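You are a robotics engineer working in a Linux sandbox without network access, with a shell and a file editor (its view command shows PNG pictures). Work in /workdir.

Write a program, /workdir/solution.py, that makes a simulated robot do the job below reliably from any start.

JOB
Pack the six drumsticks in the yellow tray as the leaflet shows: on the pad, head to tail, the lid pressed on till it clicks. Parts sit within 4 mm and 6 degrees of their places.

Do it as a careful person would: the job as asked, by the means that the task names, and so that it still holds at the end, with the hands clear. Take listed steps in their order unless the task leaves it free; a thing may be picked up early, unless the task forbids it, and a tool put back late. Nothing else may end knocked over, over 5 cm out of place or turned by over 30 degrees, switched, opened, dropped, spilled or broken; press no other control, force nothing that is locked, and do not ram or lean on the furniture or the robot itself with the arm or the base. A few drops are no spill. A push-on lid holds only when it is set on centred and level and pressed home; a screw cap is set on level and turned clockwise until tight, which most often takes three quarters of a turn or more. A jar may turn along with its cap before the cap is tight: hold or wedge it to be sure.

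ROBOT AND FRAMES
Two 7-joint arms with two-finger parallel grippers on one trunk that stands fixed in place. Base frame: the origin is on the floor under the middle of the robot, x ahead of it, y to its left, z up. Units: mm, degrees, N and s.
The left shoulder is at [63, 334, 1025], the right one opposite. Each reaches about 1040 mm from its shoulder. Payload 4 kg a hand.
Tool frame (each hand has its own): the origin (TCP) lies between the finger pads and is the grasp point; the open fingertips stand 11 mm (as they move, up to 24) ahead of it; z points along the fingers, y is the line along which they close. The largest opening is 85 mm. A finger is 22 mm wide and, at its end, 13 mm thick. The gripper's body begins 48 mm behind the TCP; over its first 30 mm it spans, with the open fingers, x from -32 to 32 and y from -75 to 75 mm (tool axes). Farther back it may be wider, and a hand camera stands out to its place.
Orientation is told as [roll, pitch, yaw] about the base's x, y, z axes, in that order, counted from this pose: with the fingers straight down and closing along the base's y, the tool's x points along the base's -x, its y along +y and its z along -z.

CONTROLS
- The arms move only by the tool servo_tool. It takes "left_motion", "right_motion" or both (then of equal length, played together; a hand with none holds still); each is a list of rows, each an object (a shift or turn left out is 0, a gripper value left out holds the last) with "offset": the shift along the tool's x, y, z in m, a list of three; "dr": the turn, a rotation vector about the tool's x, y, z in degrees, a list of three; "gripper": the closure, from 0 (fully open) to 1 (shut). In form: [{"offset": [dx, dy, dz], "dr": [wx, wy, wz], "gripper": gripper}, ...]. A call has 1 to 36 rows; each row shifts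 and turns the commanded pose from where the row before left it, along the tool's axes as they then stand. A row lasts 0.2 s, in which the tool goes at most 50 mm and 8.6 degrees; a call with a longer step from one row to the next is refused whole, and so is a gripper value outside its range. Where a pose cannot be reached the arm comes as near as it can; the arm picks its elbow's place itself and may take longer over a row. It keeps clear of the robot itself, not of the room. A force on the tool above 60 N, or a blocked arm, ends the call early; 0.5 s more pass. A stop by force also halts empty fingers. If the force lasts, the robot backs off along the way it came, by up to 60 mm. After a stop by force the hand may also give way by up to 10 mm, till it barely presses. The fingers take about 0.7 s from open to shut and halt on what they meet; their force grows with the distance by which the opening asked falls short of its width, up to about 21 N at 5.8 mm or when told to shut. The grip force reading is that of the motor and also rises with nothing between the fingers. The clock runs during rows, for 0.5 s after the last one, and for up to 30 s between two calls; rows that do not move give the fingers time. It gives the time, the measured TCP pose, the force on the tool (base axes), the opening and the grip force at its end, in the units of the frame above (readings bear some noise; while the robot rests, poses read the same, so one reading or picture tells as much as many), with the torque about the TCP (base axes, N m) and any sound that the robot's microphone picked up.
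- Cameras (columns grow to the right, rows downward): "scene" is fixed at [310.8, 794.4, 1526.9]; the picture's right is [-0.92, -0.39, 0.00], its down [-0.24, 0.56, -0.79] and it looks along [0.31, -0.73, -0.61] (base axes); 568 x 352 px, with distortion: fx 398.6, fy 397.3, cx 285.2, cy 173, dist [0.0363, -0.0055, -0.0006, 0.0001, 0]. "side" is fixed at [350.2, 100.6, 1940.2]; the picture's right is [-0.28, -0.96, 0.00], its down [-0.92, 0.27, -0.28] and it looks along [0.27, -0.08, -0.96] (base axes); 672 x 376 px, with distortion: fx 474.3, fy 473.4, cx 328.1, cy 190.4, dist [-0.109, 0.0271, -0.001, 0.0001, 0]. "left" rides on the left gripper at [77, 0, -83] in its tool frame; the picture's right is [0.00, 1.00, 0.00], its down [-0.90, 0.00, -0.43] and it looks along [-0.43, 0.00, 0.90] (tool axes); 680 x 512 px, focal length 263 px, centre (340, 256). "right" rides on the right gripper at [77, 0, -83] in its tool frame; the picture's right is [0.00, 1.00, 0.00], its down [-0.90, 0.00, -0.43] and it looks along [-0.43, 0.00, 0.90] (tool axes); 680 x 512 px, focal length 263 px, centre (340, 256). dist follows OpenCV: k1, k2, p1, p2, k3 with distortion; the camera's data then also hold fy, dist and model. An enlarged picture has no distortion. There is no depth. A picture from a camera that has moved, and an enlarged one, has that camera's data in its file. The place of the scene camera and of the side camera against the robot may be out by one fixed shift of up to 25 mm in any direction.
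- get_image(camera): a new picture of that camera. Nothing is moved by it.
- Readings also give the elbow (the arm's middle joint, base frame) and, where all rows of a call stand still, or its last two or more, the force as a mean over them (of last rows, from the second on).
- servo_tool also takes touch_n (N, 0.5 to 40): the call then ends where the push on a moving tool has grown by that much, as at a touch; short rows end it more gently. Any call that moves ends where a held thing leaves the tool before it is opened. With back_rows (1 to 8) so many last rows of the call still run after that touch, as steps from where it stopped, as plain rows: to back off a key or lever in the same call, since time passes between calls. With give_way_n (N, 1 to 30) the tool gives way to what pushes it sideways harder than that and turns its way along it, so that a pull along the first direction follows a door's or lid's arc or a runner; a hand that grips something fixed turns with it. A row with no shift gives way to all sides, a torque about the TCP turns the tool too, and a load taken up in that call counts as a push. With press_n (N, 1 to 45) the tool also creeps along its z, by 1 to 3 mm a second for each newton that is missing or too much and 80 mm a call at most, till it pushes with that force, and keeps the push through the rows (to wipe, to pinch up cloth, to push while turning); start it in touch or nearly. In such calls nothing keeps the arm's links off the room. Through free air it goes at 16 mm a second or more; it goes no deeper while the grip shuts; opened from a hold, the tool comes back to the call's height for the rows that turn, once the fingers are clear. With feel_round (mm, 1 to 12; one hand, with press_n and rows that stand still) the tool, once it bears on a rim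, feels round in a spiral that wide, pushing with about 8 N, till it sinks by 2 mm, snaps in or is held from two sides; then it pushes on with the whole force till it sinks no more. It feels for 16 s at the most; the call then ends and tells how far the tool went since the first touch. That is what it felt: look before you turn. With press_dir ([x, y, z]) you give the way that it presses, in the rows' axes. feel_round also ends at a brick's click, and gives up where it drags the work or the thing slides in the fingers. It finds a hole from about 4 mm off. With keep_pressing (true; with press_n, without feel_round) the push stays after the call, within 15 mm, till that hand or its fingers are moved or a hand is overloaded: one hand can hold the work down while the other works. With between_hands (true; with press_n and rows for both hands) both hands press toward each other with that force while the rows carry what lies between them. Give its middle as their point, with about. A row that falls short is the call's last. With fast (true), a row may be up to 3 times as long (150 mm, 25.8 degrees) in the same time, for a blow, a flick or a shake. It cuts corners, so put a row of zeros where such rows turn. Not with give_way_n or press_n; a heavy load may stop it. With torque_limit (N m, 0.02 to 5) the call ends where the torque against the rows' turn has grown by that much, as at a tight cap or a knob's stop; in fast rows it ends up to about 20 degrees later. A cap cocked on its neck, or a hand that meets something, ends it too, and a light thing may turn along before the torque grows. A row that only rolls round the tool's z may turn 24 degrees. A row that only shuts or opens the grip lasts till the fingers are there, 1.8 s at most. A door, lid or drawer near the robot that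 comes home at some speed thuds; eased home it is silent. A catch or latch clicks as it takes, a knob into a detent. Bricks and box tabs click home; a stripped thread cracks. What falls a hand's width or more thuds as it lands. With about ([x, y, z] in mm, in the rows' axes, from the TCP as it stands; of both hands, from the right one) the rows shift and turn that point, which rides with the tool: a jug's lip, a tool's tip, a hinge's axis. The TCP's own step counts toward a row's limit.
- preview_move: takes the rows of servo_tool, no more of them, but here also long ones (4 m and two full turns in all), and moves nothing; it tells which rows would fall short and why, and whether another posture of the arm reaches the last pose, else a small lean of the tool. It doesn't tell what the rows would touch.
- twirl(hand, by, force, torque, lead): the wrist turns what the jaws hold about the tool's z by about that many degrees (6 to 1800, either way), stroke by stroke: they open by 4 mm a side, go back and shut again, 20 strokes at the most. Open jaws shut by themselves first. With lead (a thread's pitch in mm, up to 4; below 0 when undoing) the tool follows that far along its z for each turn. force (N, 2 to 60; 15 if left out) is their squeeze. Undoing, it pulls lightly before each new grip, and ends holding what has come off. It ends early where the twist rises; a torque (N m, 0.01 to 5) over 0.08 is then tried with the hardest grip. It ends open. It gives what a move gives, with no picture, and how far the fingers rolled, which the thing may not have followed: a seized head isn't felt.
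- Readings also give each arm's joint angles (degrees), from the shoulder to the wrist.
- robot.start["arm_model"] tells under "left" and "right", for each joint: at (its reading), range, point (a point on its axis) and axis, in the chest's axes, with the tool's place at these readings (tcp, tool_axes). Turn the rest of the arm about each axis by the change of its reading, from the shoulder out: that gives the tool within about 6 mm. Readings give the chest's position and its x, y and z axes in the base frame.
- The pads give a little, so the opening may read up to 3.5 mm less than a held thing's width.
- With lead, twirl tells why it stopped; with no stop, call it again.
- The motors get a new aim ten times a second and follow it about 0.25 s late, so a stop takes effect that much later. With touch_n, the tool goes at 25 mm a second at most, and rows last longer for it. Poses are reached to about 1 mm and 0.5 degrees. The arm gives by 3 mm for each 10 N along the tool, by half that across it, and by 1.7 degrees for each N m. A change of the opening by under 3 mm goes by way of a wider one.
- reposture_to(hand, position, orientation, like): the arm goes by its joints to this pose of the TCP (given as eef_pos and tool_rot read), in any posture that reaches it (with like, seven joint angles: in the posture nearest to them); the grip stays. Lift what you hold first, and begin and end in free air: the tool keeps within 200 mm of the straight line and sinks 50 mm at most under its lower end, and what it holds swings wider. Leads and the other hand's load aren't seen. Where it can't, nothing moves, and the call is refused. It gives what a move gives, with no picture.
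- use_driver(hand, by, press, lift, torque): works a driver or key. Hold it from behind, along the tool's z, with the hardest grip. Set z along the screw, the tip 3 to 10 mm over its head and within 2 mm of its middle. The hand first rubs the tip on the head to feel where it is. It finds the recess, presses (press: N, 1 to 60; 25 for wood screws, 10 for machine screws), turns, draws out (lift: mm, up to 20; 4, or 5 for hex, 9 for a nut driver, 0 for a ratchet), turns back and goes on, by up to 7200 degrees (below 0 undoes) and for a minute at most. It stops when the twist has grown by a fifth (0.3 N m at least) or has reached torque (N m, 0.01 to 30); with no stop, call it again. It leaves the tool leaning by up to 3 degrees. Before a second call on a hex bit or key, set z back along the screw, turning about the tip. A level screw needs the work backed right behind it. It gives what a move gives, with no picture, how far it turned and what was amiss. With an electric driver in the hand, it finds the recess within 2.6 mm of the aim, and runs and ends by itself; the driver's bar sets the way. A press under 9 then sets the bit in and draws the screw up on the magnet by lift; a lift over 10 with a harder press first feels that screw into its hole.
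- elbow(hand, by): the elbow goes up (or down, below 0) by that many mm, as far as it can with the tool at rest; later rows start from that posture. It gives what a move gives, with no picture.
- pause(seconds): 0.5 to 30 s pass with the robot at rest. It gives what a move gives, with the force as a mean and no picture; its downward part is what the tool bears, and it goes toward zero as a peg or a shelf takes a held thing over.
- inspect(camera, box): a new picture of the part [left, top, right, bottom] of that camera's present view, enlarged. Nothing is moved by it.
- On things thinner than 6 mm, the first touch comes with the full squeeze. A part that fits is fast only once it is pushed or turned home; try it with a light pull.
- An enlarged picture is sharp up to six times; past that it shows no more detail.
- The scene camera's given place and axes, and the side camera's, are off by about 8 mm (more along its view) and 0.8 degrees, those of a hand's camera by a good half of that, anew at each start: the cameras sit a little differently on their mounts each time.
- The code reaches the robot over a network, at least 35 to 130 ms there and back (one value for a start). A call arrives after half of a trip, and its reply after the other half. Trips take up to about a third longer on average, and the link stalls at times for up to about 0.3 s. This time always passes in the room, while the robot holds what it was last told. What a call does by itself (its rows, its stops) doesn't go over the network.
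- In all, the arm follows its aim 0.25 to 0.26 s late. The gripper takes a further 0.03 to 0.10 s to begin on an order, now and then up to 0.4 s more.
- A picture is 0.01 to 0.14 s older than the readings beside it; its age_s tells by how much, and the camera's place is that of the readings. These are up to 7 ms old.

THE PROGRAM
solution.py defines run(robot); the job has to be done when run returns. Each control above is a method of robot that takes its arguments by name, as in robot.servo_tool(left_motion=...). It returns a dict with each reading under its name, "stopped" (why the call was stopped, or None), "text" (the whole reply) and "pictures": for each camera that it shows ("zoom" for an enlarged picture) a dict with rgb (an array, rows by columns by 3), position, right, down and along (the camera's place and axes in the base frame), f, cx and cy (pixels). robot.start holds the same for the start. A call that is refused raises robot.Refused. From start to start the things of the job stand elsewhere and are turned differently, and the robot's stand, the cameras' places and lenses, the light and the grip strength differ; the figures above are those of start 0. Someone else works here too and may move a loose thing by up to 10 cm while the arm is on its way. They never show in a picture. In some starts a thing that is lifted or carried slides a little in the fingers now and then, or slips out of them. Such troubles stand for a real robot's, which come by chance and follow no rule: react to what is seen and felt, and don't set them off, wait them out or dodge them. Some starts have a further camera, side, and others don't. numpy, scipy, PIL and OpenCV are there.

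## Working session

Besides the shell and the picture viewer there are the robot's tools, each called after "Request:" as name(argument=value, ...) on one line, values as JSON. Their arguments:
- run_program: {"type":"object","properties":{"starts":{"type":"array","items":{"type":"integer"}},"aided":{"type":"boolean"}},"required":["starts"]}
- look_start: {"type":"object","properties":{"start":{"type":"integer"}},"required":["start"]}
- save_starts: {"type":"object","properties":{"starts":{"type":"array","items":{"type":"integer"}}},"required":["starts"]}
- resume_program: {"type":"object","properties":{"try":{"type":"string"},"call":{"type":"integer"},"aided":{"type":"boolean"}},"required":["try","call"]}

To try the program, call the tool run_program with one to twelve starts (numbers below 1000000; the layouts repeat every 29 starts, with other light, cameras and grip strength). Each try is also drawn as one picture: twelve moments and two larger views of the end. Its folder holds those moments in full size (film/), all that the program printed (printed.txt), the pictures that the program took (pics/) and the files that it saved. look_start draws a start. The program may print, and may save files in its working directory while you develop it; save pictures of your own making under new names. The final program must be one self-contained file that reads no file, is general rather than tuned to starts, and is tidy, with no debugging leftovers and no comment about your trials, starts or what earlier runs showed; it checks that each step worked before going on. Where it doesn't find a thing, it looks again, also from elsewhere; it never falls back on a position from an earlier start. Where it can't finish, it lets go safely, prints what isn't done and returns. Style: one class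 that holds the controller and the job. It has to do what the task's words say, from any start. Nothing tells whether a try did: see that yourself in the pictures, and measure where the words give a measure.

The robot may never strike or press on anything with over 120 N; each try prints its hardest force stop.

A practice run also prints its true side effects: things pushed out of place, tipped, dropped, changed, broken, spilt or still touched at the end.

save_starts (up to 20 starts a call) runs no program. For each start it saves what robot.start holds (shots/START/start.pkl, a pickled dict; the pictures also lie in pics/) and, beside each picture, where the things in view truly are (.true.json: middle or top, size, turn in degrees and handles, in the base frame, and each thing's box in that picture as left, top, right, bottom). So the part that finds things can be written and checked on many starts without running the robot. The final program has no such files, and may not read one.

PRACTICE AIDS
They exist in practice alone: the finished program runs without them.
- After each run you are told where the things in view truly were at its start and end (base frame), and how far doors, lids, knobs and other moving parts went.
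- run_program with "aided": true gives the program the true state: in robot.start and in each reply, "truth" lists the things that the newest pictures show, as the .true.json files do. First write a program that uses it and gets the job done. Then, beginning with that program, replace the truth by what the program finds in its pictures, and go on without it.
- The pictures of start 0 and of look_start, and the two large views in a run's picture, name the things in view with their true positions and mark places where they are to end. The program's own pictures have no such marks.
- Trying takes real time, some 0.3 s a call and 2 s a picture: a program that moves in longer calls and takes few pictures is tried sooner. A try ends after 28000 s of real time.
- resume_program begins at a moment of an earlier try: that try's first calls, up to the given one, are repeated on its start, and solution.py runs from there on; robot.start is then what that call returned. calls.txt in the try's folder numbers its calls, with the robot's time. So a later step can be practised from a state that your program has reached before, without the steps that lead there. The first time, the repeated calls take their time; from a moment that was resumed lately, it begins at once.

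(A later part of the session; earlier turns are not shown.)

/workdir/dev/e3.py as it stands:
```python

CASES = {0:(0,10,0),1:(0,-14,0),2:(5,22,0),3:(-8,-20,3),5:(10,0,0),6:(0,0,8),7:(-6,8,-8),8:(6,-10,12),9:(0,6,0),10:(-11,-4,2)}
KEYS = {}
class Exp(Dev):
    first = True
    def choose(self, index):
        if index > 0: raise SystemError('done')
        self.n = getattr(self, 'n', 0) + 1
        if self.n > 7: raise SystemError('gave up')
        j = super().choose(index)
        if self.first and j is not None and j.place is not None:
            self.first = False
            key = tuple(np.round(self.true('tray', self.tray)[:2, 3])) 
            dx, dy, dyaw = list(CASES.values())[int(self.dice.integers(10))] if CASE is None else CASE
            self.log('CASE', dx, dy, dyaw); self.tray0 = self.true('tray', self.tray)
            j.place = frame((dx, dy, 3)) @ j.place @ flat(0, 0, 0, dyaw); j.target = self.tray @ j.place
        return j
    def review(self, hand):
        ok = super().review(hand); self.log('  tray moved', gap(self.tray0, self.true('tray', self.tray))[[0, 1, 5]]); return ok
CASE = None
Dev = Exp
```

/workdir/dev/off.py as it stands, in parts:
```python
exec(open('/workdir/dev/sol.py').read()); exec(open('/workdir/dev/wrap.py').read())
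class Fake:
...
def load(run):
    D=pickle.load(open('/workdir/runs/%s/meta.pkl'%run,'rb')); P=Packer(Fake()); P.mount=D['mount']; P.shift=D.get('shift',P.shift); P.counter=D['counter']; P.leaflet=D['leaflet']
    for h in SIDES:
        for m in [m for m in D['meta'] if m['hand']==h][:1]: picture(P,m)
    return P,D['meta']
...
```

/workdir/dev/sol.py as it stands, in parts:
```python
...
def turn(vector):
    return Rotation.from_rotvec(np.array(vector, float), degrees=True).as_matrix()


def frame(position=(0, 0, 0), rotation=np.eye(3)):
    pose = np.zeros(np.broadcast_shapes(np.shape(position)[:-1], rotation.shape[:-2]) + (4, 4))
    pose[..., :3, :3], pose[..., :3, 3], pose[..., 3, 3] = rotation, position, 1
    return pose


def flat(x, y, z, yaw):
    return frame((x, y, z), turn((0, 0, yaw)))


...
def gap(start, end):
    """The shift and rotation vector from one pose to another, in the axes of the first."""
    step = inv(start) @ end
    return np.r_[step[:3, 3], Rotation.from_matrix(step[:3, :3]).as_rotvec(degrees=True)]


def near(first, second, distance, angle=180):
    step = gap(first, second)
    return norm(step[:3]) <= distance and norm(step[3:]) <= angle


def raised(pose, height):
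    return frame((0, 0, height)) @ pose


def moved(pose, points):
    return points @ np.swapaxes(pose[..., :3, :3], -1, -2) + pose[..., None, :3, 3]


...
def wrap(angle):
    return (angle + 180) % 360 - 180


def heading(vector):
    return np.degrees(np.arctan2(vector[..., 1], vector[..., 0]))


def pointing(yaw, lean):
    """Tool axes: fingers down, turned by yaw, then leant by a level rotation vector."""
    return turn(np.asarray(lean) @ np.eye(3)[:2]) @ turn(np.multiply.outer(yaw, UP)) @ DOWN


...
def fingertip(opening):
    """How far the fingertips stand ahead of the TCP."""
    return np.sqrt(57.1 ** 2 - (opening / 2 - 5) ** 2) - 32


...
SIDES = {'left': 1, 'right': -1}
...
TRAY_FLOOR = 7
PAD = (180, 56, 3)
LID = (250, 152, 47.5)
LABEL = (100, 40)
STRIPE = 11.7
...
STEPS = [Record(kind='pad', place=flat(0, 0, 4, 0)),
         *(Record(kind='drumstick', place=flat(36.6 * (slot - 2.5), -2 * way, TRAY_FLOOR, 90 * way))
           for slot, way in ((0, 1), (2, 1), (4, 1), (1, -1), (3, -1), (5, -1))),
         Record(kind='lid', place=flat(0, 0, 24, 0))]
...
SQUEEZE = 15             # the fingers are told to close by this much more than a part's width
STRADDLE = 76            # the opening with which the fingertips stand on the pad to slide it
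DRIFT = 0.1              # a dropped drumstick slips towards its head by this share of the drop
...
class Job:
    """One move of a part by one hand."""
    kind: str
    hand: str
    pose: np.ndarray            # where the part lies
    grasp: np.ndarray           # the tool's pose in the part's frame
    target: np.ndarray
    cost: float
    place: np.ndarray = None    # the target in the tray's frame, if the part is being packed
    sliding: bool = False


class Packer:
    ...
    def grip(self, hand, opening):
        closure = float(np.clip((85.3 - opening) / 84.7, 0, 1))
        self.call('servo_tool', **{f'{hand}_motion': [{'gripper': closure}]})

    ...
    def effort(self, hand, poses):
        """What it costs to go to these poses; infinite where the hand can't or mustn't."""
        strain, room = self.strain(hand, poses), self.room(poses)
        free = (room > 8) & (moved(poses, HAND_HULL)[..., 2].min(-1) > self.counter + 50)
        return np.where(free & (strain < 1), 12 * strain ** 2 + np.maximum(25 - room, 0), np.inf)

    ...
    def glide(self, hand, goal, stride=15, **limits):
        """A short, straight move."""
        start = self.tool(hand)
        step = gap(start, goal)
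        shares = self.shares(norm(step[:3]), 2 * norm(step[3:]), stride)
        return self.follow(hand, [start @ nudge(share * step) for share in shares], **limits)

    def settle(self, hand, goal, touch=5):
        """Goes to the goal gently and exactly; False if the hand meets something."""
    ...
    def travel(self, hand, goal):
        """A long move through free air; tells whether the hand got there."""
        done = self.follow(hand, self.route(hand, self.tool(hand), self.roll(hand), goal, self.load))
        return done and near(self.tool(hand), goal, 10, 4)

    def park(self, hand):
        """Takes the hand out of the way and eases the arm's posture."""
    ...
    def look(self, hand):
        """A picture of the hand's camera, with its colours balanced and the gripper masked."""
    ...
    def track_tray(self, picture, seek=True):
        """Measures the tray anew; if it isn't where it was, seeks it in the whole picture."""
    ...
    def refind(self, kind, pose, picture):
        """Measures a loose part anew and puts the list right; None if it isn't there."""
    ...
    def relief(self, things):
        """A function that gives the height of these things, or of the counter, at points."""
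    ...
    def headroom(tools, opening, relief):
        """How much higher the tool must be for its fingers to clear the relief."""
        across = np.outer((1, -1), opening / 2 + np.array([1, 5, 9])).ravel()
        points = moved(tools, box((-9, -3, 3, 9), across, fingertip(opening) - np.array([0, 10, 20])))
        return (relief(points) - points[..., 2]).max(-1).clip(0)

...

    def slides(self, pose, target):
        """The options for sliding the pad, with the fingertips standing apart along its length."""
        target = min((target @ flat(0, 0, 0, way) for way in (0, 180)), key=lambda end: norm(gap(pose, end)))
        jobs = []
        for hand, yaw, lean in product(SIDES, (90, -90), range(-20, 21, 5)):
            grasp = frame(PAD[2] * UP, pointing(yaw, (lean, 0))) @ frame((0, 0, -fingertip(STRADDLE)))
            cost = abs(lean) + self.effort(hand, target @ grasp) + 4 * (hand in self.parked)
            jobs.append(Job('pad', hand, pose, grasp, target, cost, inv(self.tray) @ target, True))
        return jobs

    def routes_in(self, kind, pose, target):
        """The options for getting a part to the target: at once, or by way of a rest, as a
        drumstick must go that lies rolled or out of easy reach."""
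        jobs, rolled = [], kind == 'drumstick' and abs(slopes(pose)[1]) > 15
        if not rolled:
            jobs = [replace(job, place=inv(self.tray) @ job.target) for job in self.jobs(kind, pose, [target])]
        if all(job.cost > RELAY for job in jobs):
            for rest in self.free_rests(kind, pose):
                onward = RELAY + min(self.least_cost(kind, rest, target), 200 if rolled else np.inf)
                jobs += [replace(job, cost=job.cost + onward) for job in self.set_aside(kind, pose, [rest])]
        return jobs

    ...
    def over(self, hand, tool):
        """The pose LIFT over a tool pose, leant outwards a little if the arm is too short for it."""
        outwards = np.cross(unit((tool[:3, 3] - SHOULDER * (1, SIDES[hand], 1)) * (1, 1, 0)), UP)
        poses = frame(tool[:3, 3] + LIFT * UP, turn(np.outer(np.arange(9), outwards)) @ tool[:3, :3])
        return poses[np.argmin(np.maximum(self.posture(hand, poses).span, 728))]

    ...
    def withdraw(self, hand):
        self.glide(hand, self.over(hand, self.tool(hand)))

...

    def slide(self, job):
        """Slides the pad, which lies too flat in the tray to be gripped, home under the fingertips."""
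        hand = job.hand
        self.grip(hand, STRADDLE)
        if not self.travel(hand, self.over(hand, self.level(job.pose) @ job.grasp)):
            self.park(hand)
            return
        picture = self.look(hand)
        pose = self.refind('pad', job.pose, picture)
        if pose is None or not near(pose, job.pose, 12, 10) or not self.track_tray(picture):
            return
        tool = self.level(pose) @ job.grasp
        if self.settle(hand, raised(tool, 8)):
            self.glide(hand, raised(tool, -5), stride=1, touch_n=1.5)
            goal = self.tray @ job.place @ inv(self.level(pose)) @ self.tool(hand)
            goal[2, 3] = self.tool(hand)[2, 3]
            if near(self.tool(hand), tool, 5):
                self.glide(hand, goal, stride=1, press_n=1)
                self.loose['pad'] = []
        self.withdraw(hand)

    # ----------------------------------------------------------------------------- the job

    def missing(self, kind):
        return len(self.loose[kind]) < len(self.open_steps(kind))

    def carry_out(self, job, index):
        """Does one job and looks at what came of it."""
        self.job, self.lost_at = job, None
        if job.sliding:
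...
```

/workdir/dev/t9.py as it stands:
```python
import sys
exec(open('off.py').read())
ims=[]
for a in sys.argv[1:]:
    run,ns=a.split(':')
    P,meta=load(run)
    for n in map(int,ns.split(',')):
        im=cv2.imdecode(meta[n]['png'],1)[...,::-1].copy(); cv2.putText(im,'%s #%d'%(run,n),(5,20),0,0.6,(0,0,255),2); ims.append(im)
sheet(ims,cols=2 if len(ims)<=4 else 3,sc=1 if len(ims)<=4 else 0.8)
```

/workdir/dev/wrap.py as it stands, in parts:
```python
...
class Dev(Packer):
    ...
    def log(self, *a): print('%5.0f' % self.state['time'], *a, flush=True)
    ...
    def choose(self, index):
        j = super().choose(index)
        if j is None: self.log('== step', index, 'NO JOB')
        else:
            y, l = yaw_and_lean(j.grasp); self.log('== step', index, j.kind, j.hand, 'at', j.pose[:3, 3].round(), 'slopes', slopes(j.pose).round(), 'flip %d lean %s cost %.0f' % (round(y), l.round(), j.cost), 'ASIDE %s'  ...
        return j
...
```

```bash
cd /workdir/dev; python3 - <<'EOF'
s=open('sol.py').read()
old=s[s.index("    def slides(self, pose, target):"):s.index("    def routes_in(")]
new='''    def on_floor(self, pose):
        return flat(*pose[:2, 3], self.counter + TRAY_FLOOR, heading(pose[:, 0]))

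    def slides(self, pose, target):
        """The options for sliding the pad home inside the tray: between the fingertips where it
        sticks out of its recess and they have room beside it, else under them."""
        def grasp(along, yaw, lean):
            axes = turn((0, 0, yaw)) @ pointing(0, (0, lean))
            return frame((along, 0, 0), axes) @ frame((0, 0, -fingertip(STRADDLE)))

        target = min((target @ flat(0, 0, 0, way) for way in (0, 180)), key=lambda end: norm(gap(pose, end)))
        ends = np.outer((-1, 1), (PAD[0] / 2, 0, 0))
        out = (np.abs(moved(inv(target) @ pose, ends)) - np.abs(ends))[:, :2].max(1) > PLAY
        along = 60 * (out @ (-1, 1))
        lift = self.headroom(self.on_floor(pose) @ grasp(along, 0, 0), STRADDLE, self.relief([('tray', self.tray)]))
        way = 'between' if out.any() and lift < 3 else 'under'
        jobs = []
        for hand, yaw, lean in product(SIDES, (0, 180), range(-20, 21, 5)):
            tool = grasp(along, yaw, lean) if way == 'between' else grasp(0, yaw + 90, lean)
            cost = abs(lean) + self.effort(hand, target @ tool) + 4 * (hand in self.parked)
            jobs.append(Job('pad', hand, pose, tool, target, cost, inv(self.tray) @ target, way))
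        return jobs

'''
s=s.replace(old,new)
old=s[s.index("    def slide(self, job):"):s.index("    # ----------------------------------------------------------------------------- the job")]
new='''    def slide(self, job):
        """Sets the fingertips down by touch, beside the pad or on it, and slides it home."""
        hand = job.hand
        self.grip(hand, STRADDLE)
        if not self.travel(hand, self.over(hand, self.on_floor(job.pose) @ job.grasp)):
            self.park(hand)
            return
        picture = self.look(hand)
        pose = self.refind('pad', job.pose, picture)
        if pose is None or not near(pose, job.pose, 6, 10) or not self.track_tray(picture):
            return
        tool = self.on_floor(pose) @ job.grasp
        if self.settle(hand, raised(tool, 9), touch=3):
            self.glide(hand, raised(tool, -4), stride=1, touch_n=1.5)
        if near(self.tool(hand), tool, 6.5):
            self.loose['pad'] = []
            shift = self.on_floor(self.tray @ job.place) @ inv(self.on_floor(pose))
            if job.sliding == 'under':
                self.glide(hand, shift @ self.tool(hand), stride=1, press_n=3)
            else:
                tool = raised(self.tool(hand), fingertip(PAD[1]) - fingertip(STRADDLE) + 0.6)
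                self.glide(hand, tool)
                self.grip(hand, PAD[1] - 4)
                self.glide(hand, shift @ tool, stride=2)
                self.grip(hand, STRADDLE)
        self.withdraw(hand)

'''
s=s.replace(old,new)
s=s.replace("    sliding: bool = False\n","    sliding: str = None         # 'between' or 'under' the fingertips, if the part isn't lifted\n")
s=s.replace("STRADDLE = 76            # the opening with which the fingertips stand on the pad to slide it","STRADDLE = 64            # the opening with which the fingertips come down to slide the pad")
s=s.replace("PAD = (180, 56, 3)\n","PAD = (180, 56, 3)\nPLAY = 3                 # of the pad in its recess in the tray's floor\n")
open('sol.py','w').write(s)
EOF
cd ..; python3 - <<'EOF'
s=open('dev/e3.py').read()
s=s.replace("list(CASES.values())[int(self.dice.integers(10))] if CASE is None else CASE","CASES[min(KEYS, key=lambda k: norm(np.subtract(k, key)))]")
s=s.replace(s[s.index('CASES'):s.index('class Exp')],"CASES = {(622,31):(0,10,0),(607,62):(0,-16,0),(638,6):(5,22,0),(633,12):(0,-28,0),(569,5):(12,0,0),(641,125):(0,0,8),(632,32):(6,-10,12),(681,9):(0,6,3),(625,-40):(-15,-4,2),(643,27):(0,4.5,0)}\nKEYS = CASES\n")
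s=s.replace("self.n > 7","self.n > 6")
open('dev/e3.py','w').write(s)
w=open('dev/wrap.py').read()
w=w.replace("'SLIDE' if j.sliding else ''","'SLIDE %s %s' % (j.sliding, j.grasp[:3, 3].round()) if j.sliding else ''")
open('dev/wrap.py','w').write(w)
EOF
cat dev/sol.py dev/wrap.py dev/e3.py > solution.py; cd dev; cat > t23.py <<'EOF'
exec(open('off.py').read())
P,meta=load('017_start11'); P.tray=meta[20]['tray']
for c in [(0,10,0),(0,-16,0),(5,22,0),(0,-28,0),(12,0,0),(-12,0,0),(0,0,8),(6,-10,12),(0,6,3),(0,4.5,0),(1,2.5,0),(0,5,182)]:
    j=min(P.slides(P.tray@flat(c[0],c[1],6,c[2]),P.tray@STEPS[0].place),key=lambda j:j.cost); print(c,j.sliding,j.hand,j.grasp[:3,3],j.grasp[:3,1],j.cost)
EOF
python3 t23.py
```

```text
(0, 10, 0) between left [ 0.   0.  18.3] [-0. -1.  0.] 0.0
(0, -16, 0) between left [ 0.   0.  18.3] [-0. -1.  0.] 0.0
(5, 22, 0) between left [ 0.   0.  18.3] [-0. -1.  0.] 0.0
(0, -28, 0) under left [ 0.   0.  18.3] [-1.  0.  0.] 0.0
(12, 0, 0) between left [60.   0.  18.3] [-0. -1.  0.] 1.2040884103985445
(-12, 0, 0) between left [-60.    0.   18.3] [-0. -1.  0.] 0.0
(0, 0, 8) between left [ 0.   0.  18.3] [-0. -1.  0.] 0.0
(6, -10, 12) between left [ 0.   0.  18.3] [-0. -1.  0.] 0.0
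(0, 6, 3) between left [60.   0.  18.3] [-0. -1.  0.] 1.2040884103985445
(0, 4.5, 0) between left [ 0.   0.  18.3] [-0. -1.  0.] 0.0
(1, 2.5, 0) under left [ 0.   0.  18.3] [-1.  0.  0.] 0.0
(0, 5, 182) between left [-60.    0.   18.3] [0. 1. 0.] 1.2040884103985445
```

Request:
run_program(starts=[11,12,14,15,17,18,19,20,21,22], aided=true)

```text
start 11: the program ran to its end; ended at 187 s after 94 calls; force stops 0; side effects: none; picture: runs/018_start11/film.png
truly, at the start (base frame, mm): yellow meat tray middle [622.0, 31.0, 855.0], turned 1.0 degrees; white soaker pad middle [557.0, 375.0, 859.0], turned -90.0 degrees; chicken drumstick middle [576.0, -157.0, 862.0], turned 7.0 degrees; chicken drumstick middle [574.0, -245.0, 862.0], turned -12.0 degrees; chicken drumstick middle [578.0, -332.0, 862.0], turned 176.0 degrees; chicken drumstick middle [710.0, -159.0, 862.0], turned -174.0 degrees; chicken drumstick middle [708.0, -247.0, 862.0], turned 9.0 degrees; chicken drumstick middle [623.0, -440.0, 858.0], turned -8.0 degrees; clear pack lid middle [692.0, 375.0, 867.0], turned -90.0 degrees; steel chicken tray middle [642.0, -245.0, 846.0], turned -90.0 degrees; blue parts tray middle [642.0, 375.0, 849.0], turned -90.0 degrees
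truly, at the end (base frame, mm): yellow meat tray middle [621.0, 26.0, 855.0], turned 1.0 degrees; white soaker pad middle [621.0, 28.0, 845.0], turned 1.0 degrees; chicken drumstick middle [576.0, -157.0, 862.0], turned 7.0 degrees; chicken drumstick middle [574.0, -245.0, 862.0], turned -12.0 degrees; chicken drumstick middle [578.0, -332.0, 862.0], turned 176.0 degrees; chicken drumstick middle [710.0, -159.0, 862.0], turned -174.0 degrees; chicken drumstick middle [708.0, -247.0, 862.0], turned 9.0 degrees; chicken drumstick middle [623.0, -440.0, 858.0], turned -8.0 degrees; clear pack lid middle [700.0, 376.0, 867.0], turned -89.0 degrees; drumstick pack leaflet middle [883.0, 40.0, 973.0], turned -90.0 degrees; steel chicken tray middle [642.0, -245.0, 846.0], turned -90.0 degrees; blue parts tray middle [647.0, 376.0, 849.0], turned -90.0 degrees; measuring jug middle [1060.0, 130.0, 912.0], turned -90.0 degrees
== step 3 left the tool 2 SEEK 1 pick False 1 failed 2 | SystemError: done real 344

start 12: the program ran to its end; ended at 190 s after 103 calls; force stops 0; side effects: none; picture: runs/018_start12/film.png
truly, at the start (base frame, mm): yellow meat tray middle [607.0, 62.0, 855.0], turned -172.0 degrees; white soaker pad middle [557.0, 325.0, 859.0], turned -90.0 degrees; chicken drumstick middle [659.0, -82.0, 858.0], turned 12.0 degrees; chicken drumstick middle [574.0, -295.0, 862.0], turned -12.0 degrees; chicken drumstick middle [578.0, -382.0, 862.0], turned 176.0 degrees; chicken drumstick middle [710.0, -209.0, 862.0], turned -174.0 degrees; chicken drumstick middle [708.0, -297.0, 862.0], turned 9.0 degrees; chicken drumstick middle [709.0, -384.0, 862.0], turned -6.0 degrees; clear pack lid middle [692.0, 325.0, 867.0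], turned -90.0 degrees; steel chicken tray middle [642.0, -295.0, 846.0], turned -90.0 degrees; blue parts tray middle [642.0, 325.0, 849.0], turned -90.0 degrees
truly, at the end (base frame, mm): yellow meat tray middle [608.0, 70.0, 855.0], turned -172.0 degrees; white soaker pad middle [607.0, 70.0, 845.0], turned -171.0 degrees; chicken drumstick middle [659.0, -82.0, 858.0], turned 12.0 degrees; chicken drumstick middle [574.0, -295.0, 862.0], turned -12.0 degrees; chicken drumstick middle [578.0, -382.0, 862.0], turned 176.0 degrees; chicken drumstick middle [710.0, -209.0, 862.0], turned -174.0 degrees; chicken drumstick middle [708.0, -297.0, 862.0], turned 9.0 degrees; chicken drumstick middle [709.0, -384.0, 862.0], turned -6.0 degrees; clear pack lid middle [692.0, 325.0, 867.0], turned -90.0 degrees; blue parts tray middle [642.0, 325.0, 849.0], turned -90.0 degrees; drumstick pack leaflet middle [883.0, -9.0, 973.0], turned -90.0 degrees; steel chicken tray middle [642.0, -295.0, 846.0], turned -90.0 degrees
== step 3 SLIDE 2 | SystemError: done real 365

start 14: the program ran to its end; ended at 161 s after 78 calls; force stops 0; side effects: none; picture: runs/018_start14/film.png
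truly, at the start (base frame, mm): yellow meat tray middle [638.0, 6.0, 855.0], turned -171.0 degrees; white soaker pad middle [557.0, 275.0, 859.0], turned -90.0 degrees; chicken drumstick middle [576.0, -257.0, 862.0], turned 7.0 degrees; chicken drumstick middle [574.0, -345.0, 862.0], turned -12.0 degrees; chicken drumstick middle [578.0, -432.0, 862.0], turned 176.0 degrees; chicken drumstick middle [710.0, -259.0, 862.0], turned -174.0 degrees; chicken drumstick middle [708.0, -347.0, 862.0], turned 9.0 degrees; chicken drumstick middle [709.0, -434.0, 862.0], turned -6.0 degrees; clear pack lid middle [692.0, 275.0, 867.0], turned -90.0 degrees; steel chicken tray middle [642.0, -345.0, 846.0], turned -90.0 degrees; blue parts tray middle [642.0, 275.0, 849.0], turned -90.0 degrees
truly, at the end (base frame, mm): yellow meat tray middle [638.0, 6.0, 855.0], turned -171.0 degrees; white soaker pad middle [638.0, 5.0, 845.0], turned 8.0 degrees; chicken drumstick middle [576.0, -257.0, 862.0], turned 7.0 degrees; chicken drumstick middle [574.0, -345.0, 862.0], turned -12.0 degrees; chicken drumstick middle [578.0, -432.0, 862.0], turned 176.0 degrees; chicken drumstick middle [710.0, -259.0, 862.0], turned -174.0 degrees; chicken drumstick middle [708.0, -347.0, 862.0], turned 9.0 degrees; chicken drumstick middle [709.0, -434.0, 862.0], turned -6.0 degrees; clear pack lid middle [692.0, 275.0, 867.0], turned -90.0 degrees; blue parts tray middle [642.0, 275.0, 849.0], turned -90.0 degrees; drumstick pack leaflet middle [882.0, -60.0, 973.0], turned -90.0 degrees; steel chicken tray middle [642.0, -345.0, 846.0], turned -90.0 degrees; measuring jug middle [1060.0, 30.0, 912.0], turned -90.0 degrees
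truly, parts that move: spray bottle trigger turns from 0 (shut) to 20 (open) degrees: -0 at the start, -0 to -0 on the way, -0 at the end
== step 2 left the tool 1 SLIDE 1 SEEK 1 failed 2 | SystemError: done real 321

start 15: the program ran to its end; ended at 186 s after 92 calls; force stops 0; side effects: none; picture: runs/018_start15/film.png
truly, at the start (base frame, mm): yellow meat tray middle [633.0, 12.0, 855.0], turned -128.0 degrees; white soaker pad middle [557.0, 325.0, 859.0], turned -90.0 degrees; chicken drumstick middle [576.0, -207.0, 862.0], turned 7.0 degrees; chicken drumstick middle [574.0, -295.0, 862.0], turned -12.0 degrees; chicken drumstick middle [578.0, -382.0, 862.0], turned 176.0 degrees; chicken drumstick middle [699.0, -480.0, 858.0], turned -173.0 degrees; chicken drumstick middle [708.0, -297.0, 862.0], turned 9.0 degrees; chicken drumstick middle [709.0, -384.0, 862.0], turned -6.0 degrees; clear pack lid middle [692.0, 325.0, 867.0], turned -90.0 degrees; steel chicken tray middle [642.0, -295.0, 846.0], turned -90.0 degrees; blue parts tray middle [642.0, 325.0, 849.0], turned -90.0 degrees
truly, at the end (base frame, mm): yellow meat tray middle [616.0, 26.0, 855.0], turned -128.0 degrees; white soaker pad middle [617.0, 25.0, 845.0], turned -128.0 degrees; chicken drumstick middle [576.0, -207.0, 862.0], turned 7.0 degrees; chicken drumstick middle [574.0, -295.0, 862.0], turned -12.0 degrees; chicken drumstick middle [578.0, -382.0, 862.0], turned 176.0 degrees; chicken drumstick middle [699.0, -480.0, 858.0], turned -173.0 degrees; chicken drumstick middle [708.0, -297.0, 862.0], turned 9.0 degrees; chicken drumstick middle [709.0, -384.0, 862.0], turned -6.0 degrees; clear pack lid middle [692.0, 325.0, 867.0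], turned -90.0 degrees; drumstick pack leaflet middle [886.0, 3.0, 973.0], turned -90.0 degrees; blue parts tray middle [642.0, 325.0, 849.0], turned -90.0 degrees; steel chicken tray middle [642.0, -295.0, 846.0], turned -90.0 degrees
== step 3 SLIDE 2 | SystemError: done real 360

start 17: the program ran to its end; ended at 180 s after 94 calls; force stops 0; side effects: none; picture: runs/018_start17/film.png
truly, at the start (base frame, mm): yellow meat tray middle [569.0, 5.0, 855.0], turned -87.0 degrees; white soaker pad middle [554.0, 356.0, 859.0], turned -86.0 degrees; chicken drumstick middle [576.0, -207.0, 862.0], turned 7.0 degrees; chicken drumstick middle [574.0, -295.0, 862.0], turned -12.0 degrees; chicken drumstick middle [578.0, -382.0, 862.0], turned 176.0 degrees; chicken drumstick middle [708.0, -80.0, 858.0], turned 85.0 degrees; chicken drumstick middle [708.0, -297.0, 862.0], turned 9.0 degrees; chicken drumstick middle [605.0, -510.0, 858.0], turned -165.0 degrees; clear pack lid middle [689.0, 366.0, 867.0], turned -86.0 degrees
truly, at the end (base frame, mm): yellow meat tray middle [569.0, 4.0, 855.0], turned -87.0 degrees; white soaker pad middle [570.0, 5.0, 845.0], turned -87.0 degrees; chicken drumstick middle [576.0, -207.0, 862.0], turned 7.0 degrees; chicken drumstick middle [574.0, -295.0, 862.0], turned -12.0 degrees; chicken drumstick middle [578.0, -382.0, 862.0], turned 176.0 degrees; chicken drumstick middle [708.0, -80.0, 858.0], turned 85.0 degrees; chicken drumstick middle [708.0, -297.0, 862.0], turned 9.0 degrees; chicken drumstick middle [605.0, -510.0, 858.0], turned -165.0 degrees; clear pack lid middle [689.0, 366.0, 867.0], turned -86.0 degrees; drumstick pack leaflet middle [882.0, -10.0, 973.0], turned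 -90.0 degrees; steel chicken tray middle [642.0, -295.0, 846.0], turned -90.0 degrees; blue parts tray middle [639.0, 362.0, 849.0], turned -86.0 degrees
== step 3 SLIDE 2 | SystemError: done real 357

start 18: the program ran to its end; ended at 161 s after 80 calls; force stops 0; side effects: none; picture: runs/018_start18/film.png
truly, at the start (base frame, mm): yellow meat tray middle [641.0, 125.0, 855.0], turned -117.0 degrees; white soaker pad middle [565.0, 457.0, 859.0], turned -83.0 degrees; chicken drumstick middle [576.0, -107.0, 862.0], turned 7.0 degrees; chicken drumstick middle [574.0, -195.0, 862.0], turned -12.0 degrees; chicken drumstick middle [578.0, -282.0, 862.0], turned 176.0 degrees; chicken drumstick middle [710.0, -109.0, 862.0], turned -174.0 degrees; chicken drumstick middle [708.0, -197.0, 862.0], turned 9.0 degrees; chicken drumstick middle [709.0, -284.0, 862.0], turned -6.0 degrees; clear pack lid middle [699.0, 474.0, 867.0], turned -83.0 degrees; blue parts tray middle [649.0, 468.0, 849.0], turned -83.0 degrees
truly, at the end (base frame, mm): yellow meat tray middle [641.0, 125.0, 855.0], turned -117.0 degrees; white soaker pad middle [642.0, 126.0, 845.0], turned -117.0 degrees; chicken drumstick middle [576.0, -107.0, 862.0], turned 7.0 degrees; chicken drumstick middle [574.0, -195.0, 862.0], turned -12.0 degrees; chicken drumstick middle [578.0, -282.0, 862.0], turned 176.0 degrees; chicken drumstick middle [710.0, -109.0, 862.0], turned -174.0 degrees; chicken drumstick middle [708.0, -197.0, 862.0], turned 9.0 degrees; chicken drumstick middle [709.0, -284.0, 862.0], turned -6.0 degrees; clear pack lid middle [699.0, 474.0, 867.0], turned -83.0 degrees; drumstick pack leaflet middle [882.0, 90.0, 973.0], turned -90.0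 degrees; blue parts tray middle [649.0, 468.0, 849.0], turned -83.0 degrees; steel chicken tray middle [642.0, -195.0, 846.0], turned -90.0 degrees
== step 2 SLIDE 1 | SystemError: done real 295

start 19: the program ran to its end; ended at 185 s after 94 calls; force stops 0; side effects: none; picture: runs/018_start19/film.png
truly, at the start (base frame, mm): yellow meat tray middle [632.0, 32.0, 855.0], turned 2.0 degrees; white soaker pad middle [557.0, 325.0, 859.0], turned -90.0 degrees; chicken drumstick middle [530.0, -110.0, 858.0], turned 176.0 degrees; chicken drumstick middle [545.0, -226.0, 862.0], turned -110.0 degrees; chicken drumstick middle [604.0, -517.0, 858.0], turned -19.0 degrees; chicken drumstick middle [710.0, -209.0, 862.0], turned -174.0 degrees; chicken drumstick middle [708.0, -297.0, 862.0], turned 9.0 degrees; chicken drumstick middle [709.0, -384.0, 862.0], turned -6.0 degrees; clear pack lid middle [692.0, 325.0, 867.0], turned -90.0 degrees; steel chicken tray middle [642.0, -295.0, 846.0], turned -90.0 degrees
truly, at the end (base frame, mm): yellow meat tray middle [632.0, 32.0, 855.0], turned 2.0 degrees; white soaker pad middle [592.0, 284.0, 858.0], turned -85.0 degrees; chicken drumstick middle [530.0, -110.0, 858.0], turned 176.0 degrees; chicken drumstick middle [545.0, -226.0, 862.0], turned -110.0 degrees; chicken drumstick middle [604.0, -517.0, 858.0], turned -19.0 degrees; chicken drumstick middle [710.0, -209.0, 862.0], turned -174.0 degrees; chicken drumstick middle [708.0, -297.0, 862.0], turned 9.0 degrees; chicken drumstick middle [709.0, -384.0, 862.0], turned -6.0 degrees; clear pack lid middle [701.0, 333.0, 867.0], turned -88.0 degrees; blue parts tray middle [652.0, 331.0, 849.0], turned -88.0 degrees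; steel chicken tray middle [642.0, -295.0, 846.0], turned -90.0 degrees; drumstick pack leaflet middle [887.0, -10.0, 973.0], turned -91.0 degrees; sponge middle [860.0, 580.0, 856.0]; sink plug middle [780.0, 640.0, 858.0], turned 0.0 degrees
== step 6 left the tool 2 SEEK 1 pick False 5 failed 2 | SystemError: gave up real 327

start 20: the program ran to its end; ended at 174 s after 84 calls; force stops 0; side effects: none; picture: runs/018_start20/film.png
truly, at the start (base frame, mm): yellow meat tray middle [681.0, 9.0, 855.0], turned 24.0 degrees; white soaker pad middle [607.0, 325.0, 859.0], turned -90.0 degrees; chicken drumstick middle [626.0, -207.0, 862.0], turned 7.0 degrees; chicken drumstick middle [610.0, -333.0, 862.0], turned -144.0 degrees; chicken drumstick middle [716.0, -491.0, 858.0], turned -8.0 degrees; chicken drumstick middle [760.0, -209.0, 862.0], turned -174.0 degrees; chicken drumstick middle [758.0, -297.0, 862.0], turned 9.0 degrees; chicken drumstick middle [759.0, -384.0, 862.0], turned -6.0 degrees; clear pack lid middle [742.0, 325.0, 867.0], turned -90.0 degrees; blue parts tray middle [692.0, 325.0, 849.0], turned -90.0 degrees
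truly, at the end (base frame, mm): yellow meat tray middle [682.0, 5.0, 855.0], turned 23.0 degrees; white soaker pad middle [682.0, 7.0, 847.0], turned 24.0 degrees; chicken drumstick middle [626.0, -207.0, 862.0], turned 7.0 degrees; chicken drumstick middle [610.0, -333.0, 862.0], turned -144.0 degrees; chicken drumstick middle [716.0, -491.0, 858.0], turned -8.0 degrees; chicken drumstick middle [760.0, -209.0, 862.0], turned -174.0 degrees; chicken drumstick middle [758.0, -297.0, 862.0], turned 9.0 degrees; chicken drumstick middle [759.0, -384.0, 862.0], turned -6.0 degrees; clear pack lid middle [742.0, 325.0, 867.0], turned -90.0 degrees; blue parts tray middle [692.0, 325.0, 849.0], turned -90.0 degrees; drumstick pack leaflet middle [932.0, -10.0, 973.0], turned -90.0 degrees; steel chicken tray middle [692.0, -295.0, 846.0], turned -90.0 degrees
truly, parts that move: bucket handle turns from 93 (shut) to -93 (open) degrees: 93 at the start, 93 to 93 on the way, 93 at the end
== step 2 SLIDE 1 | SystemError: done real 317

start 21: the program ran to its end; ended at 222 s after 115 calls; force stops 0; side effects: none; picture: runs/018_start21/film.png
truly, at the start (base frame, mm): yellow meat tray middle [625.0, -40.0, 855.0], turned 19.0 degrees; white soaker pad middle [557.0, 306.0, 859.0], turned -86.0 degrees; chicken drumstick middle [576.0, -257.0, 862.0], turned 7.0 degrees; chicken drumstick middle [574.0, -345.0, 862.0], turned -12.0 degrees; chicken drumstick middle [578.0, -432.0, 862.0], turned 176.0 degrees; chicken drumstick middle [710.0, -259.0, 862.0], turned -174.0 degrees; chicken drumstick middle [708.0, -347.0, 862.0], turned 9.0 degrees; chicken drumstick middle [600.0, -546.0, 858.0], turned -49.0 degrees; clear pack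 lid middle [692.0, 316.0, 867.0], turned -86.0 degrees; steel chicken tray middle [642.0, -345.0, 846.0], turned -90.0 degrees; blue parts tray middle [642.0, 312.0, 849.0], turned -86.0 degrees
truly, at the end (base frame, mm): yellow meat tray middle [644.0, -20.0, 855.0], turned 19.0 degrees; white soaker pad middle [642.0, -21.0, 845.0], turned -161.0 degrees; chicken drumstick middle [576.0, -257.0, 862.0], turned 7.0 degrees; chicken drumstick middle [574.0, -345.0, 862.0], turned -12.0 degrees; chicken drumstick middle [578.0, -432.0, 862.0], turned 176.0 degrees; chicken drumstick middle [710.0, -259.0, 862.0], turned -174.0 degrees; chicken drumstick middle [708.0, -347.0, 862.0], turned 9.0 degrees; chicken drumstick middle [600.0, -546.0, 858.0], turned -49.0 degrees; clear pack lid middle [692.0, 316.0, 867.0], turned -86.0 degrees; drumstick pack leaflet middle [882.0, -60.0, 973.0], turned -90.0 degrees; blue parts tray middle [642.0, 312.0, 849.0], turned -86.0 degrees; steel chicken tray middle [642.0, -345.0, 846.0], turned -90.0 degrees; measuring jug middle [1060.0, 30.0, 912.0], turned -90.0 degrees
== step 4 SLIDE 3 | SystemError: done real 398

start 22: the program ran to its end; ended at 173 s after 89 calls; force stops 0; side effects: none; picture: runs/018_start22/film.png
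truly, at the start (base frame, mm): yellow meat tray middle [643.0, 27.0, 855.0], turned -79.0 degrees; white soaker pad middle [607.0, 325.0, 859.0], turned -90.0 degrees; chicken drumstick middle [603.0, -534.0, 858.0], turned -39.0 degrees; chicken drumstick middle [624.0, -295.0, 862.0], turned -12.0 degrees; chicken drumstick middle [628.0, -382.0, 862.0], turned 176.0 degrees; chicken drumstick middle [760.0, -209.0, 862.0], turned -174.0 degrees; chicken drumstick middle [758.0, -297.0, 862.0], turned 9.0 degrees; chicken drumstick middle [759.0, -384.0, 862.0], turned -6.0 degrees; clear pack lid middle [742.0, 325.0, 867.0], turned -90.0 degrees; steel chicken tray middle [692.0, -295.0, 846.0], turned -90.0 degrees; blue parts tray middle [692.0, 325.0, 849.0], turned -90.0 degrees; drumstick pack leaflet middle [932.0, -10.0, 973.0], turned -90.0 degrees
truly, at the end (base frame, mm): yellow meat tray middle [645.0, 26.0, 855.0], turned -79.0 degrees; white soaker pad middle [644.0, 27.0, 845.0], turned -78.0 degrees; chicken drumstick middle [603.0, -534.0, 858.0], turned -39.0 degrees; chicken drumstick middle [624.0, -295.0, 862.0], turned -12.0 degrees; chicken drumstick middle [628.0, -382.0, 862.0], turned 176.0 degrees; chicken drumstick middle [760.0, -209.0, 862.0], turned -174.0 degrees; chicken drumstick middle [758.0, -297.0, 862.0], turned 9.0 degrees; chicken drumstick middle [759.0, -384.0, 862.0], turned -6.0 degrees; clear pack lid middle [742.0, 325.0, 867.0], turned -90.0 degrees; steel chicken tray middle [692.0, -295.0, 846.0], turned -90.0 degrees; drumstick pack leaflet middle [932.0, -10.0, 973.0], turned -90.0 degrees; blue parts tray middle [692.0, 325.0, 849.0], turned -90.0 degrees
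truly, parts that move: bucket handle turns from 93 (shut) to -93 (open) degrees: 93 at the start, 93 to 93 on the way, 93 at the end
== step 2 SLIDE 1 | SystemError: done real 326
```

```bash
cd /workdir; cat > dev/pd.sh <<'EOF'
for r in runs/$1_*; do echo "$r $(grep CASE $r/log.txt) $(grep -o 'SLIDE [a-z]*' $r/log.txt | cut -c7 | tr -d '\n')"; paste <(grep truly $r/log.txt | sed 's/.*truly//' | tr -d '\n' | sed 's/\.0//g; s/TILT/T/g') ; grep 'tray moved' $r/log.txt | sed 's/.*moved//' | tr -d '\n' | sed 's/  */ /g'; echo; done
EOF
bash dev/pd.sh 018
```

```text
runs/018_start11   102 CASE 0 10 0 
 (-48.2 273.9 13.5 86 T 5) (0 2 -0.5 -0)
 [ 0. -0. -0.] [-1.1 -5. -0. ]
runs/018_start12    93 CASE 0 -16 0 bb
 (-1.2 -16 2.5 -0 T 5) (-0.7 -5 1.5 -0 T 4) (-1 0.1 -0.5 1)
 [ 0. -0. -0.] [ 0.8 5.9 -0. ] [ 2.1 7.8 -0. ]
runs/018_start14    85 CASE 5 22 0 b
 (5.4 8.3 3.5 1) (-0.2 -1 -0.5 -1)
 [0. 0. 0.] [0. 0. 0.]
runs/018_start15    89 CASE 0 -28 0 ub
 (-0.5 -27 3.5 0 T 7) (-0.4 -20.6 2.5 0 T 5) (-0.2 -1.4 -0.5 0)
 [ 0. -0. 0.] [ 0.4 20.6 0. ] [ 0.6 22. 0. ]
runs/018_start17    90 CASE 12 0 0 bu
 (12 -0.6 1.5 0) (3.1 1.8 -0.5 0) (0.9 -1.1 -0.5 0)
 [0. 0. 0.] [-1. 0.1 0. ] [-1. 0.1 0. ]
runs/018_start18    90 CASE 0 0 8 b
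 (0.5 -0.9 3.5 8) (1.3 -0.4 -0.5 0)
 [-0.5 0.9 0. ] [0. 0. 0.]
runs/018_start19    91 CASE 6 -10 12 

runs/018_start20    96 CASE 0 6 3 b
 (0.6 6.3 2.5 3 T 4) (0.8 1.8 1.5 1 T 3)
 [-0. 0. -0.] [-0.7 -4.1 -1. ]
runs/018_start21    92 CASE -15 -4 2 bbb
 (-14.9 -3.3 2.5 2) (-14.6 -2.1 2.5 2) (-14.2 -1.4 2.5 2) (-2.2 -0.3 -0.5 -0)
 [0.3 0.9 0. ] [13. 7.1 1. ] [23.5 13.1 0. ] [24.5 12.7 0. ]
runs/018_start22    97 CASE 0 4.5 0 b
 (1 4.9 1.5 0 T 4) (1.2 0.8 -0.5 1)
 [-1.2 -0.8 0. ] [-1.4 -1.8 0. ]
```

```bash
cd /workdir; awk '$1>=88' runs/018_start19/log.txt | cut -c1-175 | head -70
```

```text
   91 calib left True [0.6, -0.62, 2.15, -0.07, -0.26, -0.68] [632.9  32.2 840.3] 2.3
   91 leaflet foot x 784.0 slope 0.575 dy -0.001
   91     #5 find pad sup 0.97 view 1.00 moved [-0.  -0.  -0.  -0.8 -0.3 -0. ] true-err [ 0.  -1.2  1.4 -0.8 -0.4  0.2] tilt 0
   91   stock #0 pad 1 of 1 [558. 325. 859.]
   91     #5 find drumstick sup 0.96 view 1.00 moved [ 0.1  0.  -0.1  0.2  0.6  0.1] true-err [ 0.9  1.1  0.7  0.2  0.6 -0.7] tilt 0
   91     #5 find drumstick sup 0.95 view 1.00 moved [-0.  0. -0.  0. -0. -0.] true-err [ 1.7  0.1  0.8  0.  -0.   0.1] tilt 0
   91     #5 find drumstick sup 0.93 view 1.00 moved [ 0.  -0.  -0.  -0.1  0.5  0. ] true-err [-0.7  0.6  1.6 -0.1  0.5 -0.2] tilt 0
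   91     #5 find drumstick sup 0.95 view 1.00 moved [0.  0.  0.  0.1 0.3 0. ] true-err [ 1.4  0.4  0.9  0.1  0.3 -0. ] tilt 0
   91     #5 find drumstick sup 0.94 view 1.00 moved [-0.   0.  -0.  -0.  -0.8  0. ] true-err [-1.5 -0.6  1.3 -0.  -0.8 -0.2] tilt 0
   91     #5 find drumstick sup 0.94 view 1.00 moved [-0.   0.1 -0.   0.3 -0.1 -0. ] true-err [-1.2 -0.5  1.4  0.3 -0.1  0.2] tilt 0
   91   stock #0 drumstick 6 of 6 [ 605. -516.  841.] [ 710. -297.  845.] [ 710. -384.  845.] [ 546. -226.  846.] [ 711. -208.  845.] [ 531. -110.  841.]
   91     #5 find lid sup 0.67 view 1.00 moved [-0.  -0.2  0.1 -0.3  0.  -0. ] true-err [  0.3 -37.9   5.2 -10.6   0.3  -0. ] tilt 0
   91     #5 find lid sup 0.95 view 1.00 moved [ 0.  -0.1 -0.   1.8  0.2 -0. ] true-err [-0.6  2.2  1.9  1.8  0.2  0.2] tilt 0
   91   stock #0 lid 1 of 1 [694. 326. 845.]
   91 == step 0 pad left at [558. 325. 859.] slopes [ 0. -1.] flip 0 lean [0. 0.] cost 1 
   91 CASE 6 -10 12
  113     #18 refind pad sup 0.99 view 1.00 moved [ 0.2  0.1 -0.3 -0.1 -0.2 -0. ] true-err [ 0.3 -1.   1.1 -0.1 -0.2  0.1] tilt 0
  118     #19 refind pad sup 0.99 view 1.00 moved [ 0.   0.2 -0.1 -0.1 -0.3 -0. ] true-err [ 0.3 -0.8  1.  -0.1 -0.3  0.1] tilt 0
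  121   pick True w 55.9 42.5
  123   STOP stopped in row 5 (left hand): the held thing left the tool; the commanded p [-65.1 240.1   8.4] [-0.5, -0.8, 0.4]
  123 TRAVEL failed left [639.   22.6 927.3] [247.6  24.4   7.1  -0.1   0.1 -83.5] [7.2, 33.5, -0.6, 81.2, 0.8, 65.4, 61.2] stopped in row 5 (left hand): the held thing left t
  123   PLACE failed
  123 SEEK pad [574. 262. 917.]
  128     #21 find pad sup 0.91 view 0.92 moved [-0.  -0.   0.  -0.2  0.   0. ] true-err [ -0.2  -1.4  -0.1 -14.4   8.    1.4] tilt 17
  128   stock #20 pad 1 of 1 [583. 279. 864.]
  128 == step 0 pad left at [583. 279. 864.] slopes [ -8. -14.] flip 0 lean [ -0. -15.] cost 159 
  133     #22 refind pad sup 0.99 view 1.00 moved [-0.2  0.1  0.  -0.1 -0.1 -0. ] true-err [ -0.4  -1.3  -0.  -14.5   7.9   1.4] tilt 17
  139     #23 refind pad sup 0.97 view 1.00 moved [ 0.5  1.2  0.   0.2  0.3 -0.4] true-err [ -0.2  -1.1   0.6 -14.3   8.2   1. ] tilt 16
  144   pick False w 72.3 0.0
  144 == step 0 pad left at [582. 279. 864.] slopes [ -8. -14.] flip 180 lean [ -0. -20.] cost 70 
  151     #24 refind pad sup 0.87 view 0.78 moved [  3.4  -9.2 -11.6   0.1   1.1  -5.7] true-err [ -0.7  -1.2  -1.8 -15.1   7.7   1.2] tilt 8
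  151   pick False w 72.3 0.0
  151 == step 0 pad left at [593. 283. 855.] slopes [ -8. -15.] flip 0 lean [  0. -15.] cost 187 
  158     #25 refind pad sup 0.87 view 1.00 moved [ 0.1  0.8  2.   0.2 -1.4 -0.4] true-err [ -0.4   0.1  -0.1 -14.9   6.3   1. ] tilt 8
  162   STOP stopped in row 7 (left hand): the force on the tool changed by as much as w [-0.5  0.5  5.4] [-1.6, -0.4, 1.1]
  162     #26 refind pad sup 0.98 view 1.00 moved [-0.4 -0.6 -0.1 13.9  1.1  0. ] true-err [-0.8 -0.6  0.  -1.   7.4  0.1] tilt 8
  164   pick False w 72.3 0.0
  164 == step 0 pad left at [593. 283. 857.] slopes [-7. -1.] flip 180 lean [-0. -5.] cost 160 
  171     #27 refind pad sup 0.99 view 1.00 moved [ 0.1 -0.3  0.3  0.3  0.5  0. ] true-err [-0.7 -0.9  0.3 -0.7  7.9  0.1] tilt 8
  175   STOP stopped in row 6 (left hand): the force on the tool changed by as much as w [ 1.3  0.1 14.9] [0.4, -0.5, 1.3]
  175     #28 refind pad sup 0.99 view 1.00 moved [ 0.  -0.1  0.   0.4  0.2 -0.1] true-err [-0.7 -1.   0.3 -0.3  8.1  0. ] tilt 8
  177   pick False w 72.3 0.0
  177 == step 0 pad left at [593. 283. 857.] slopes [-8. -0.] flip 180 lean [ 0. -5.] cost 167 
  179     #29 refind pad sup 0.99 view 1.00 moved [ 0.1 -0.  -0.3  0.2 -0.1  0. ] true-err [-0.6 -1.1  0.1 -0.2  8.   0. ] tilt 8
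  183   STOP stopped in row 8 (left hand): the force on the tool changed by as much as w [-0.3  0.2 10.6] [1.0, -0.3, 1.1]
  183     #30 refind pad sup 0.99 view 1.00 moved [-0.1  0.   0.1  0.1  0.  -0. ] true-err [-0.7 -1.   0.2 -0.1  8.   0. ] tilt 8
  185   pick False w 72.3 0.0
Traceback (most recent call last):
  File "solution.py", line 1444, in run
    with contextlib.redirect_stdout(buf): d.run()
                                          ~~~~~^^
  File "solution.py", line 1316, in run
    trouble = self.pack()
  File "solution.py", line 1299, in pack
    job = None if self.missing(kind) and searches < 2 else self.choose(index)
                                                           ~~~~~~~~~~~^^^^^^^
  File "solution.py", line 1458, in choose
    if self.n > 6: raise SystemError('gave up')
                   ^^^^^^^^^^^^^^^^^^^^^^^^^^^^
SystemError: gave up
```

View /workdir/runs/018_start19/film.png

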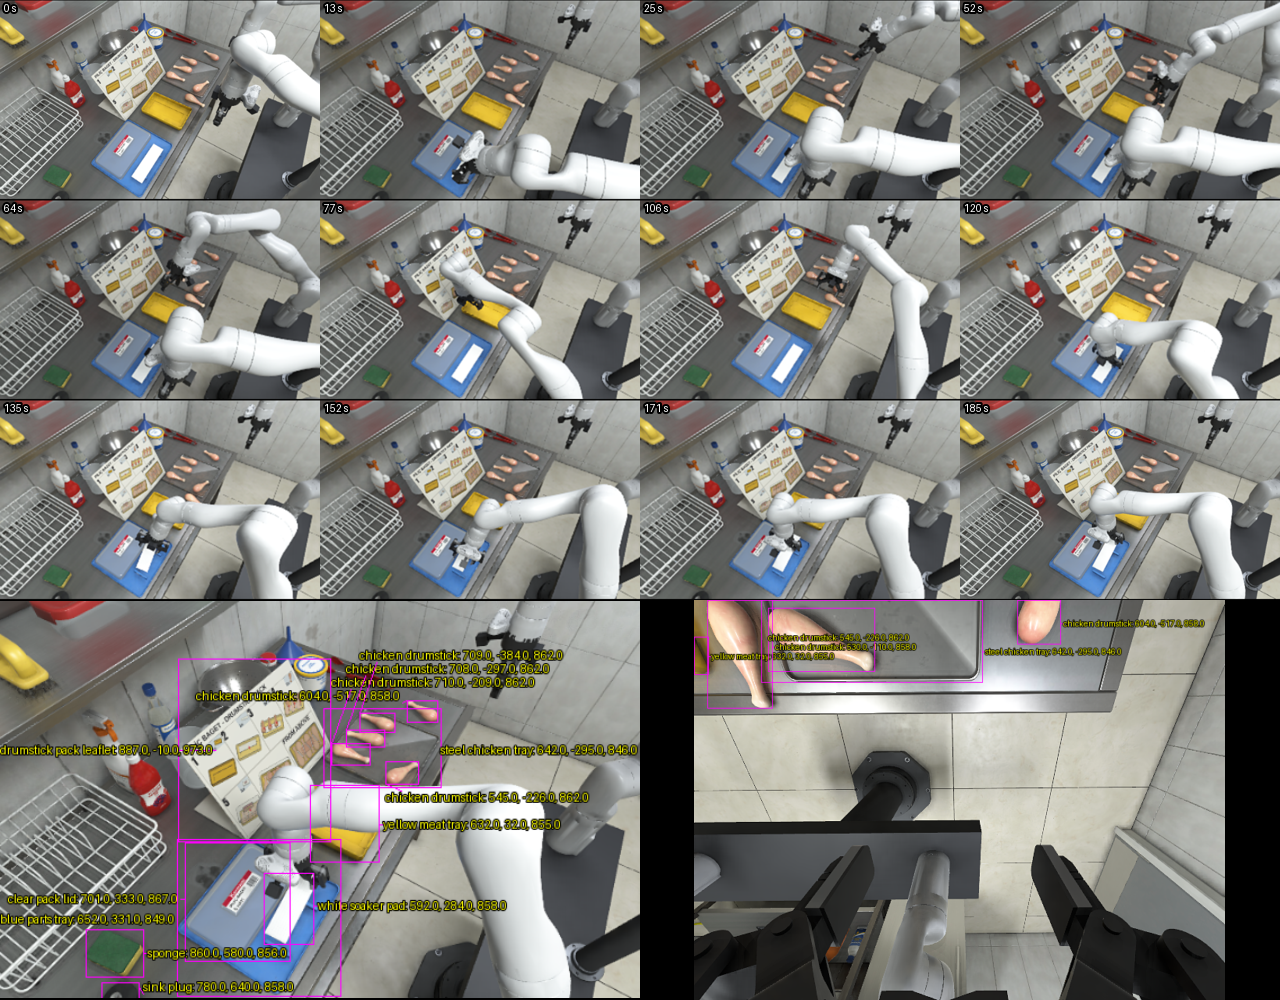

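```bash
cd /workdir; for r in runs/01[1-8]*; do [ -f $r/log.txt ] && grep -B3 'STOP.*left the tool' $r/log.txt | grep -e 'pick True' -e 'left the tool' | sed -e 's/stopped in //' -e 's/(.*hand): the held thing left the tool; the commanded.//' | tr -s ' ' | tr '\n' ' ' | sed "s|^|$r|; s|$|\n|" ; done | cut -c1-230; cd dev; python3 t9.py 018_start19:20,22,23,24,26,28
```

```text
runs/012_start2 161 STOP row 5 [ 0.3 1. -1.4] [0.1, 0.2, 0.2]  324 STOP row 6 [-0.8 0.2 -0.1] [0.0, -0.2, -0.1]  482 STOP row 6 [ 1.3 -0.2 0.1] [-0.2, 0.1, 0.5] 
runs/012_start9 146 pick True w 55.8 33.0  148 STOP row 11 [-21.1 74.3 1. ] [-1.6, -0.9, -1.5] 
runs/014_start1 148 STOP row 7 p [-0.7 -0.2 2.7] [0.0, 0.0, -0.3]  276 STOP row 6 [ 0.3 -0.2 -1.1] [0.6, 0.1, 0.3] 
runs/016_start10 287 pick True w 30.1 0.1  288 STOP row 1 [ 55.8 -6.2 -34.3] [0.1, -1.0, -0.1] 
runs/016_start13 175 pick True w 45.3 27.9  182 STOP row 6 [ 0.3 -0.3 10.3] [0.6, -0.3, 0.6] 
runs/016_start28 134 pick True w 56.1 41.0  136 STOP row 9 p [-43.7 118.3 4.3] [-0.4, -2.2, 0.6] 
runs/016_start6 172 pick True w 31.7 0.7  173 STOP row 3 p [-57.3 -60.2 -65.6] [1.8, 2.6, 1.7]  379 pick True w 29.2 0.0  380 STOP row 1 p [ 68. -19.3 -56.6] [-0.5, -0.7, 0.7] 
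runs/018_start11 131 pick True w 56.0 23.2  132 STOP row 6 p [-46.8 239.7 9. ] [0.2, -0.7, 0.8] 
runs/018_start14 117 pick True w 55.8 39.3  125 STOP row 7 p [ 0.3 -0.7 0.6] [0.4, 0.1, 0.9] 
runs/018_start19 121 pick True w 55.9 42.5  123 STOP row 5 p [-65.1 240.1 8.4] [-0.5, -0.8, 0.4] 
```

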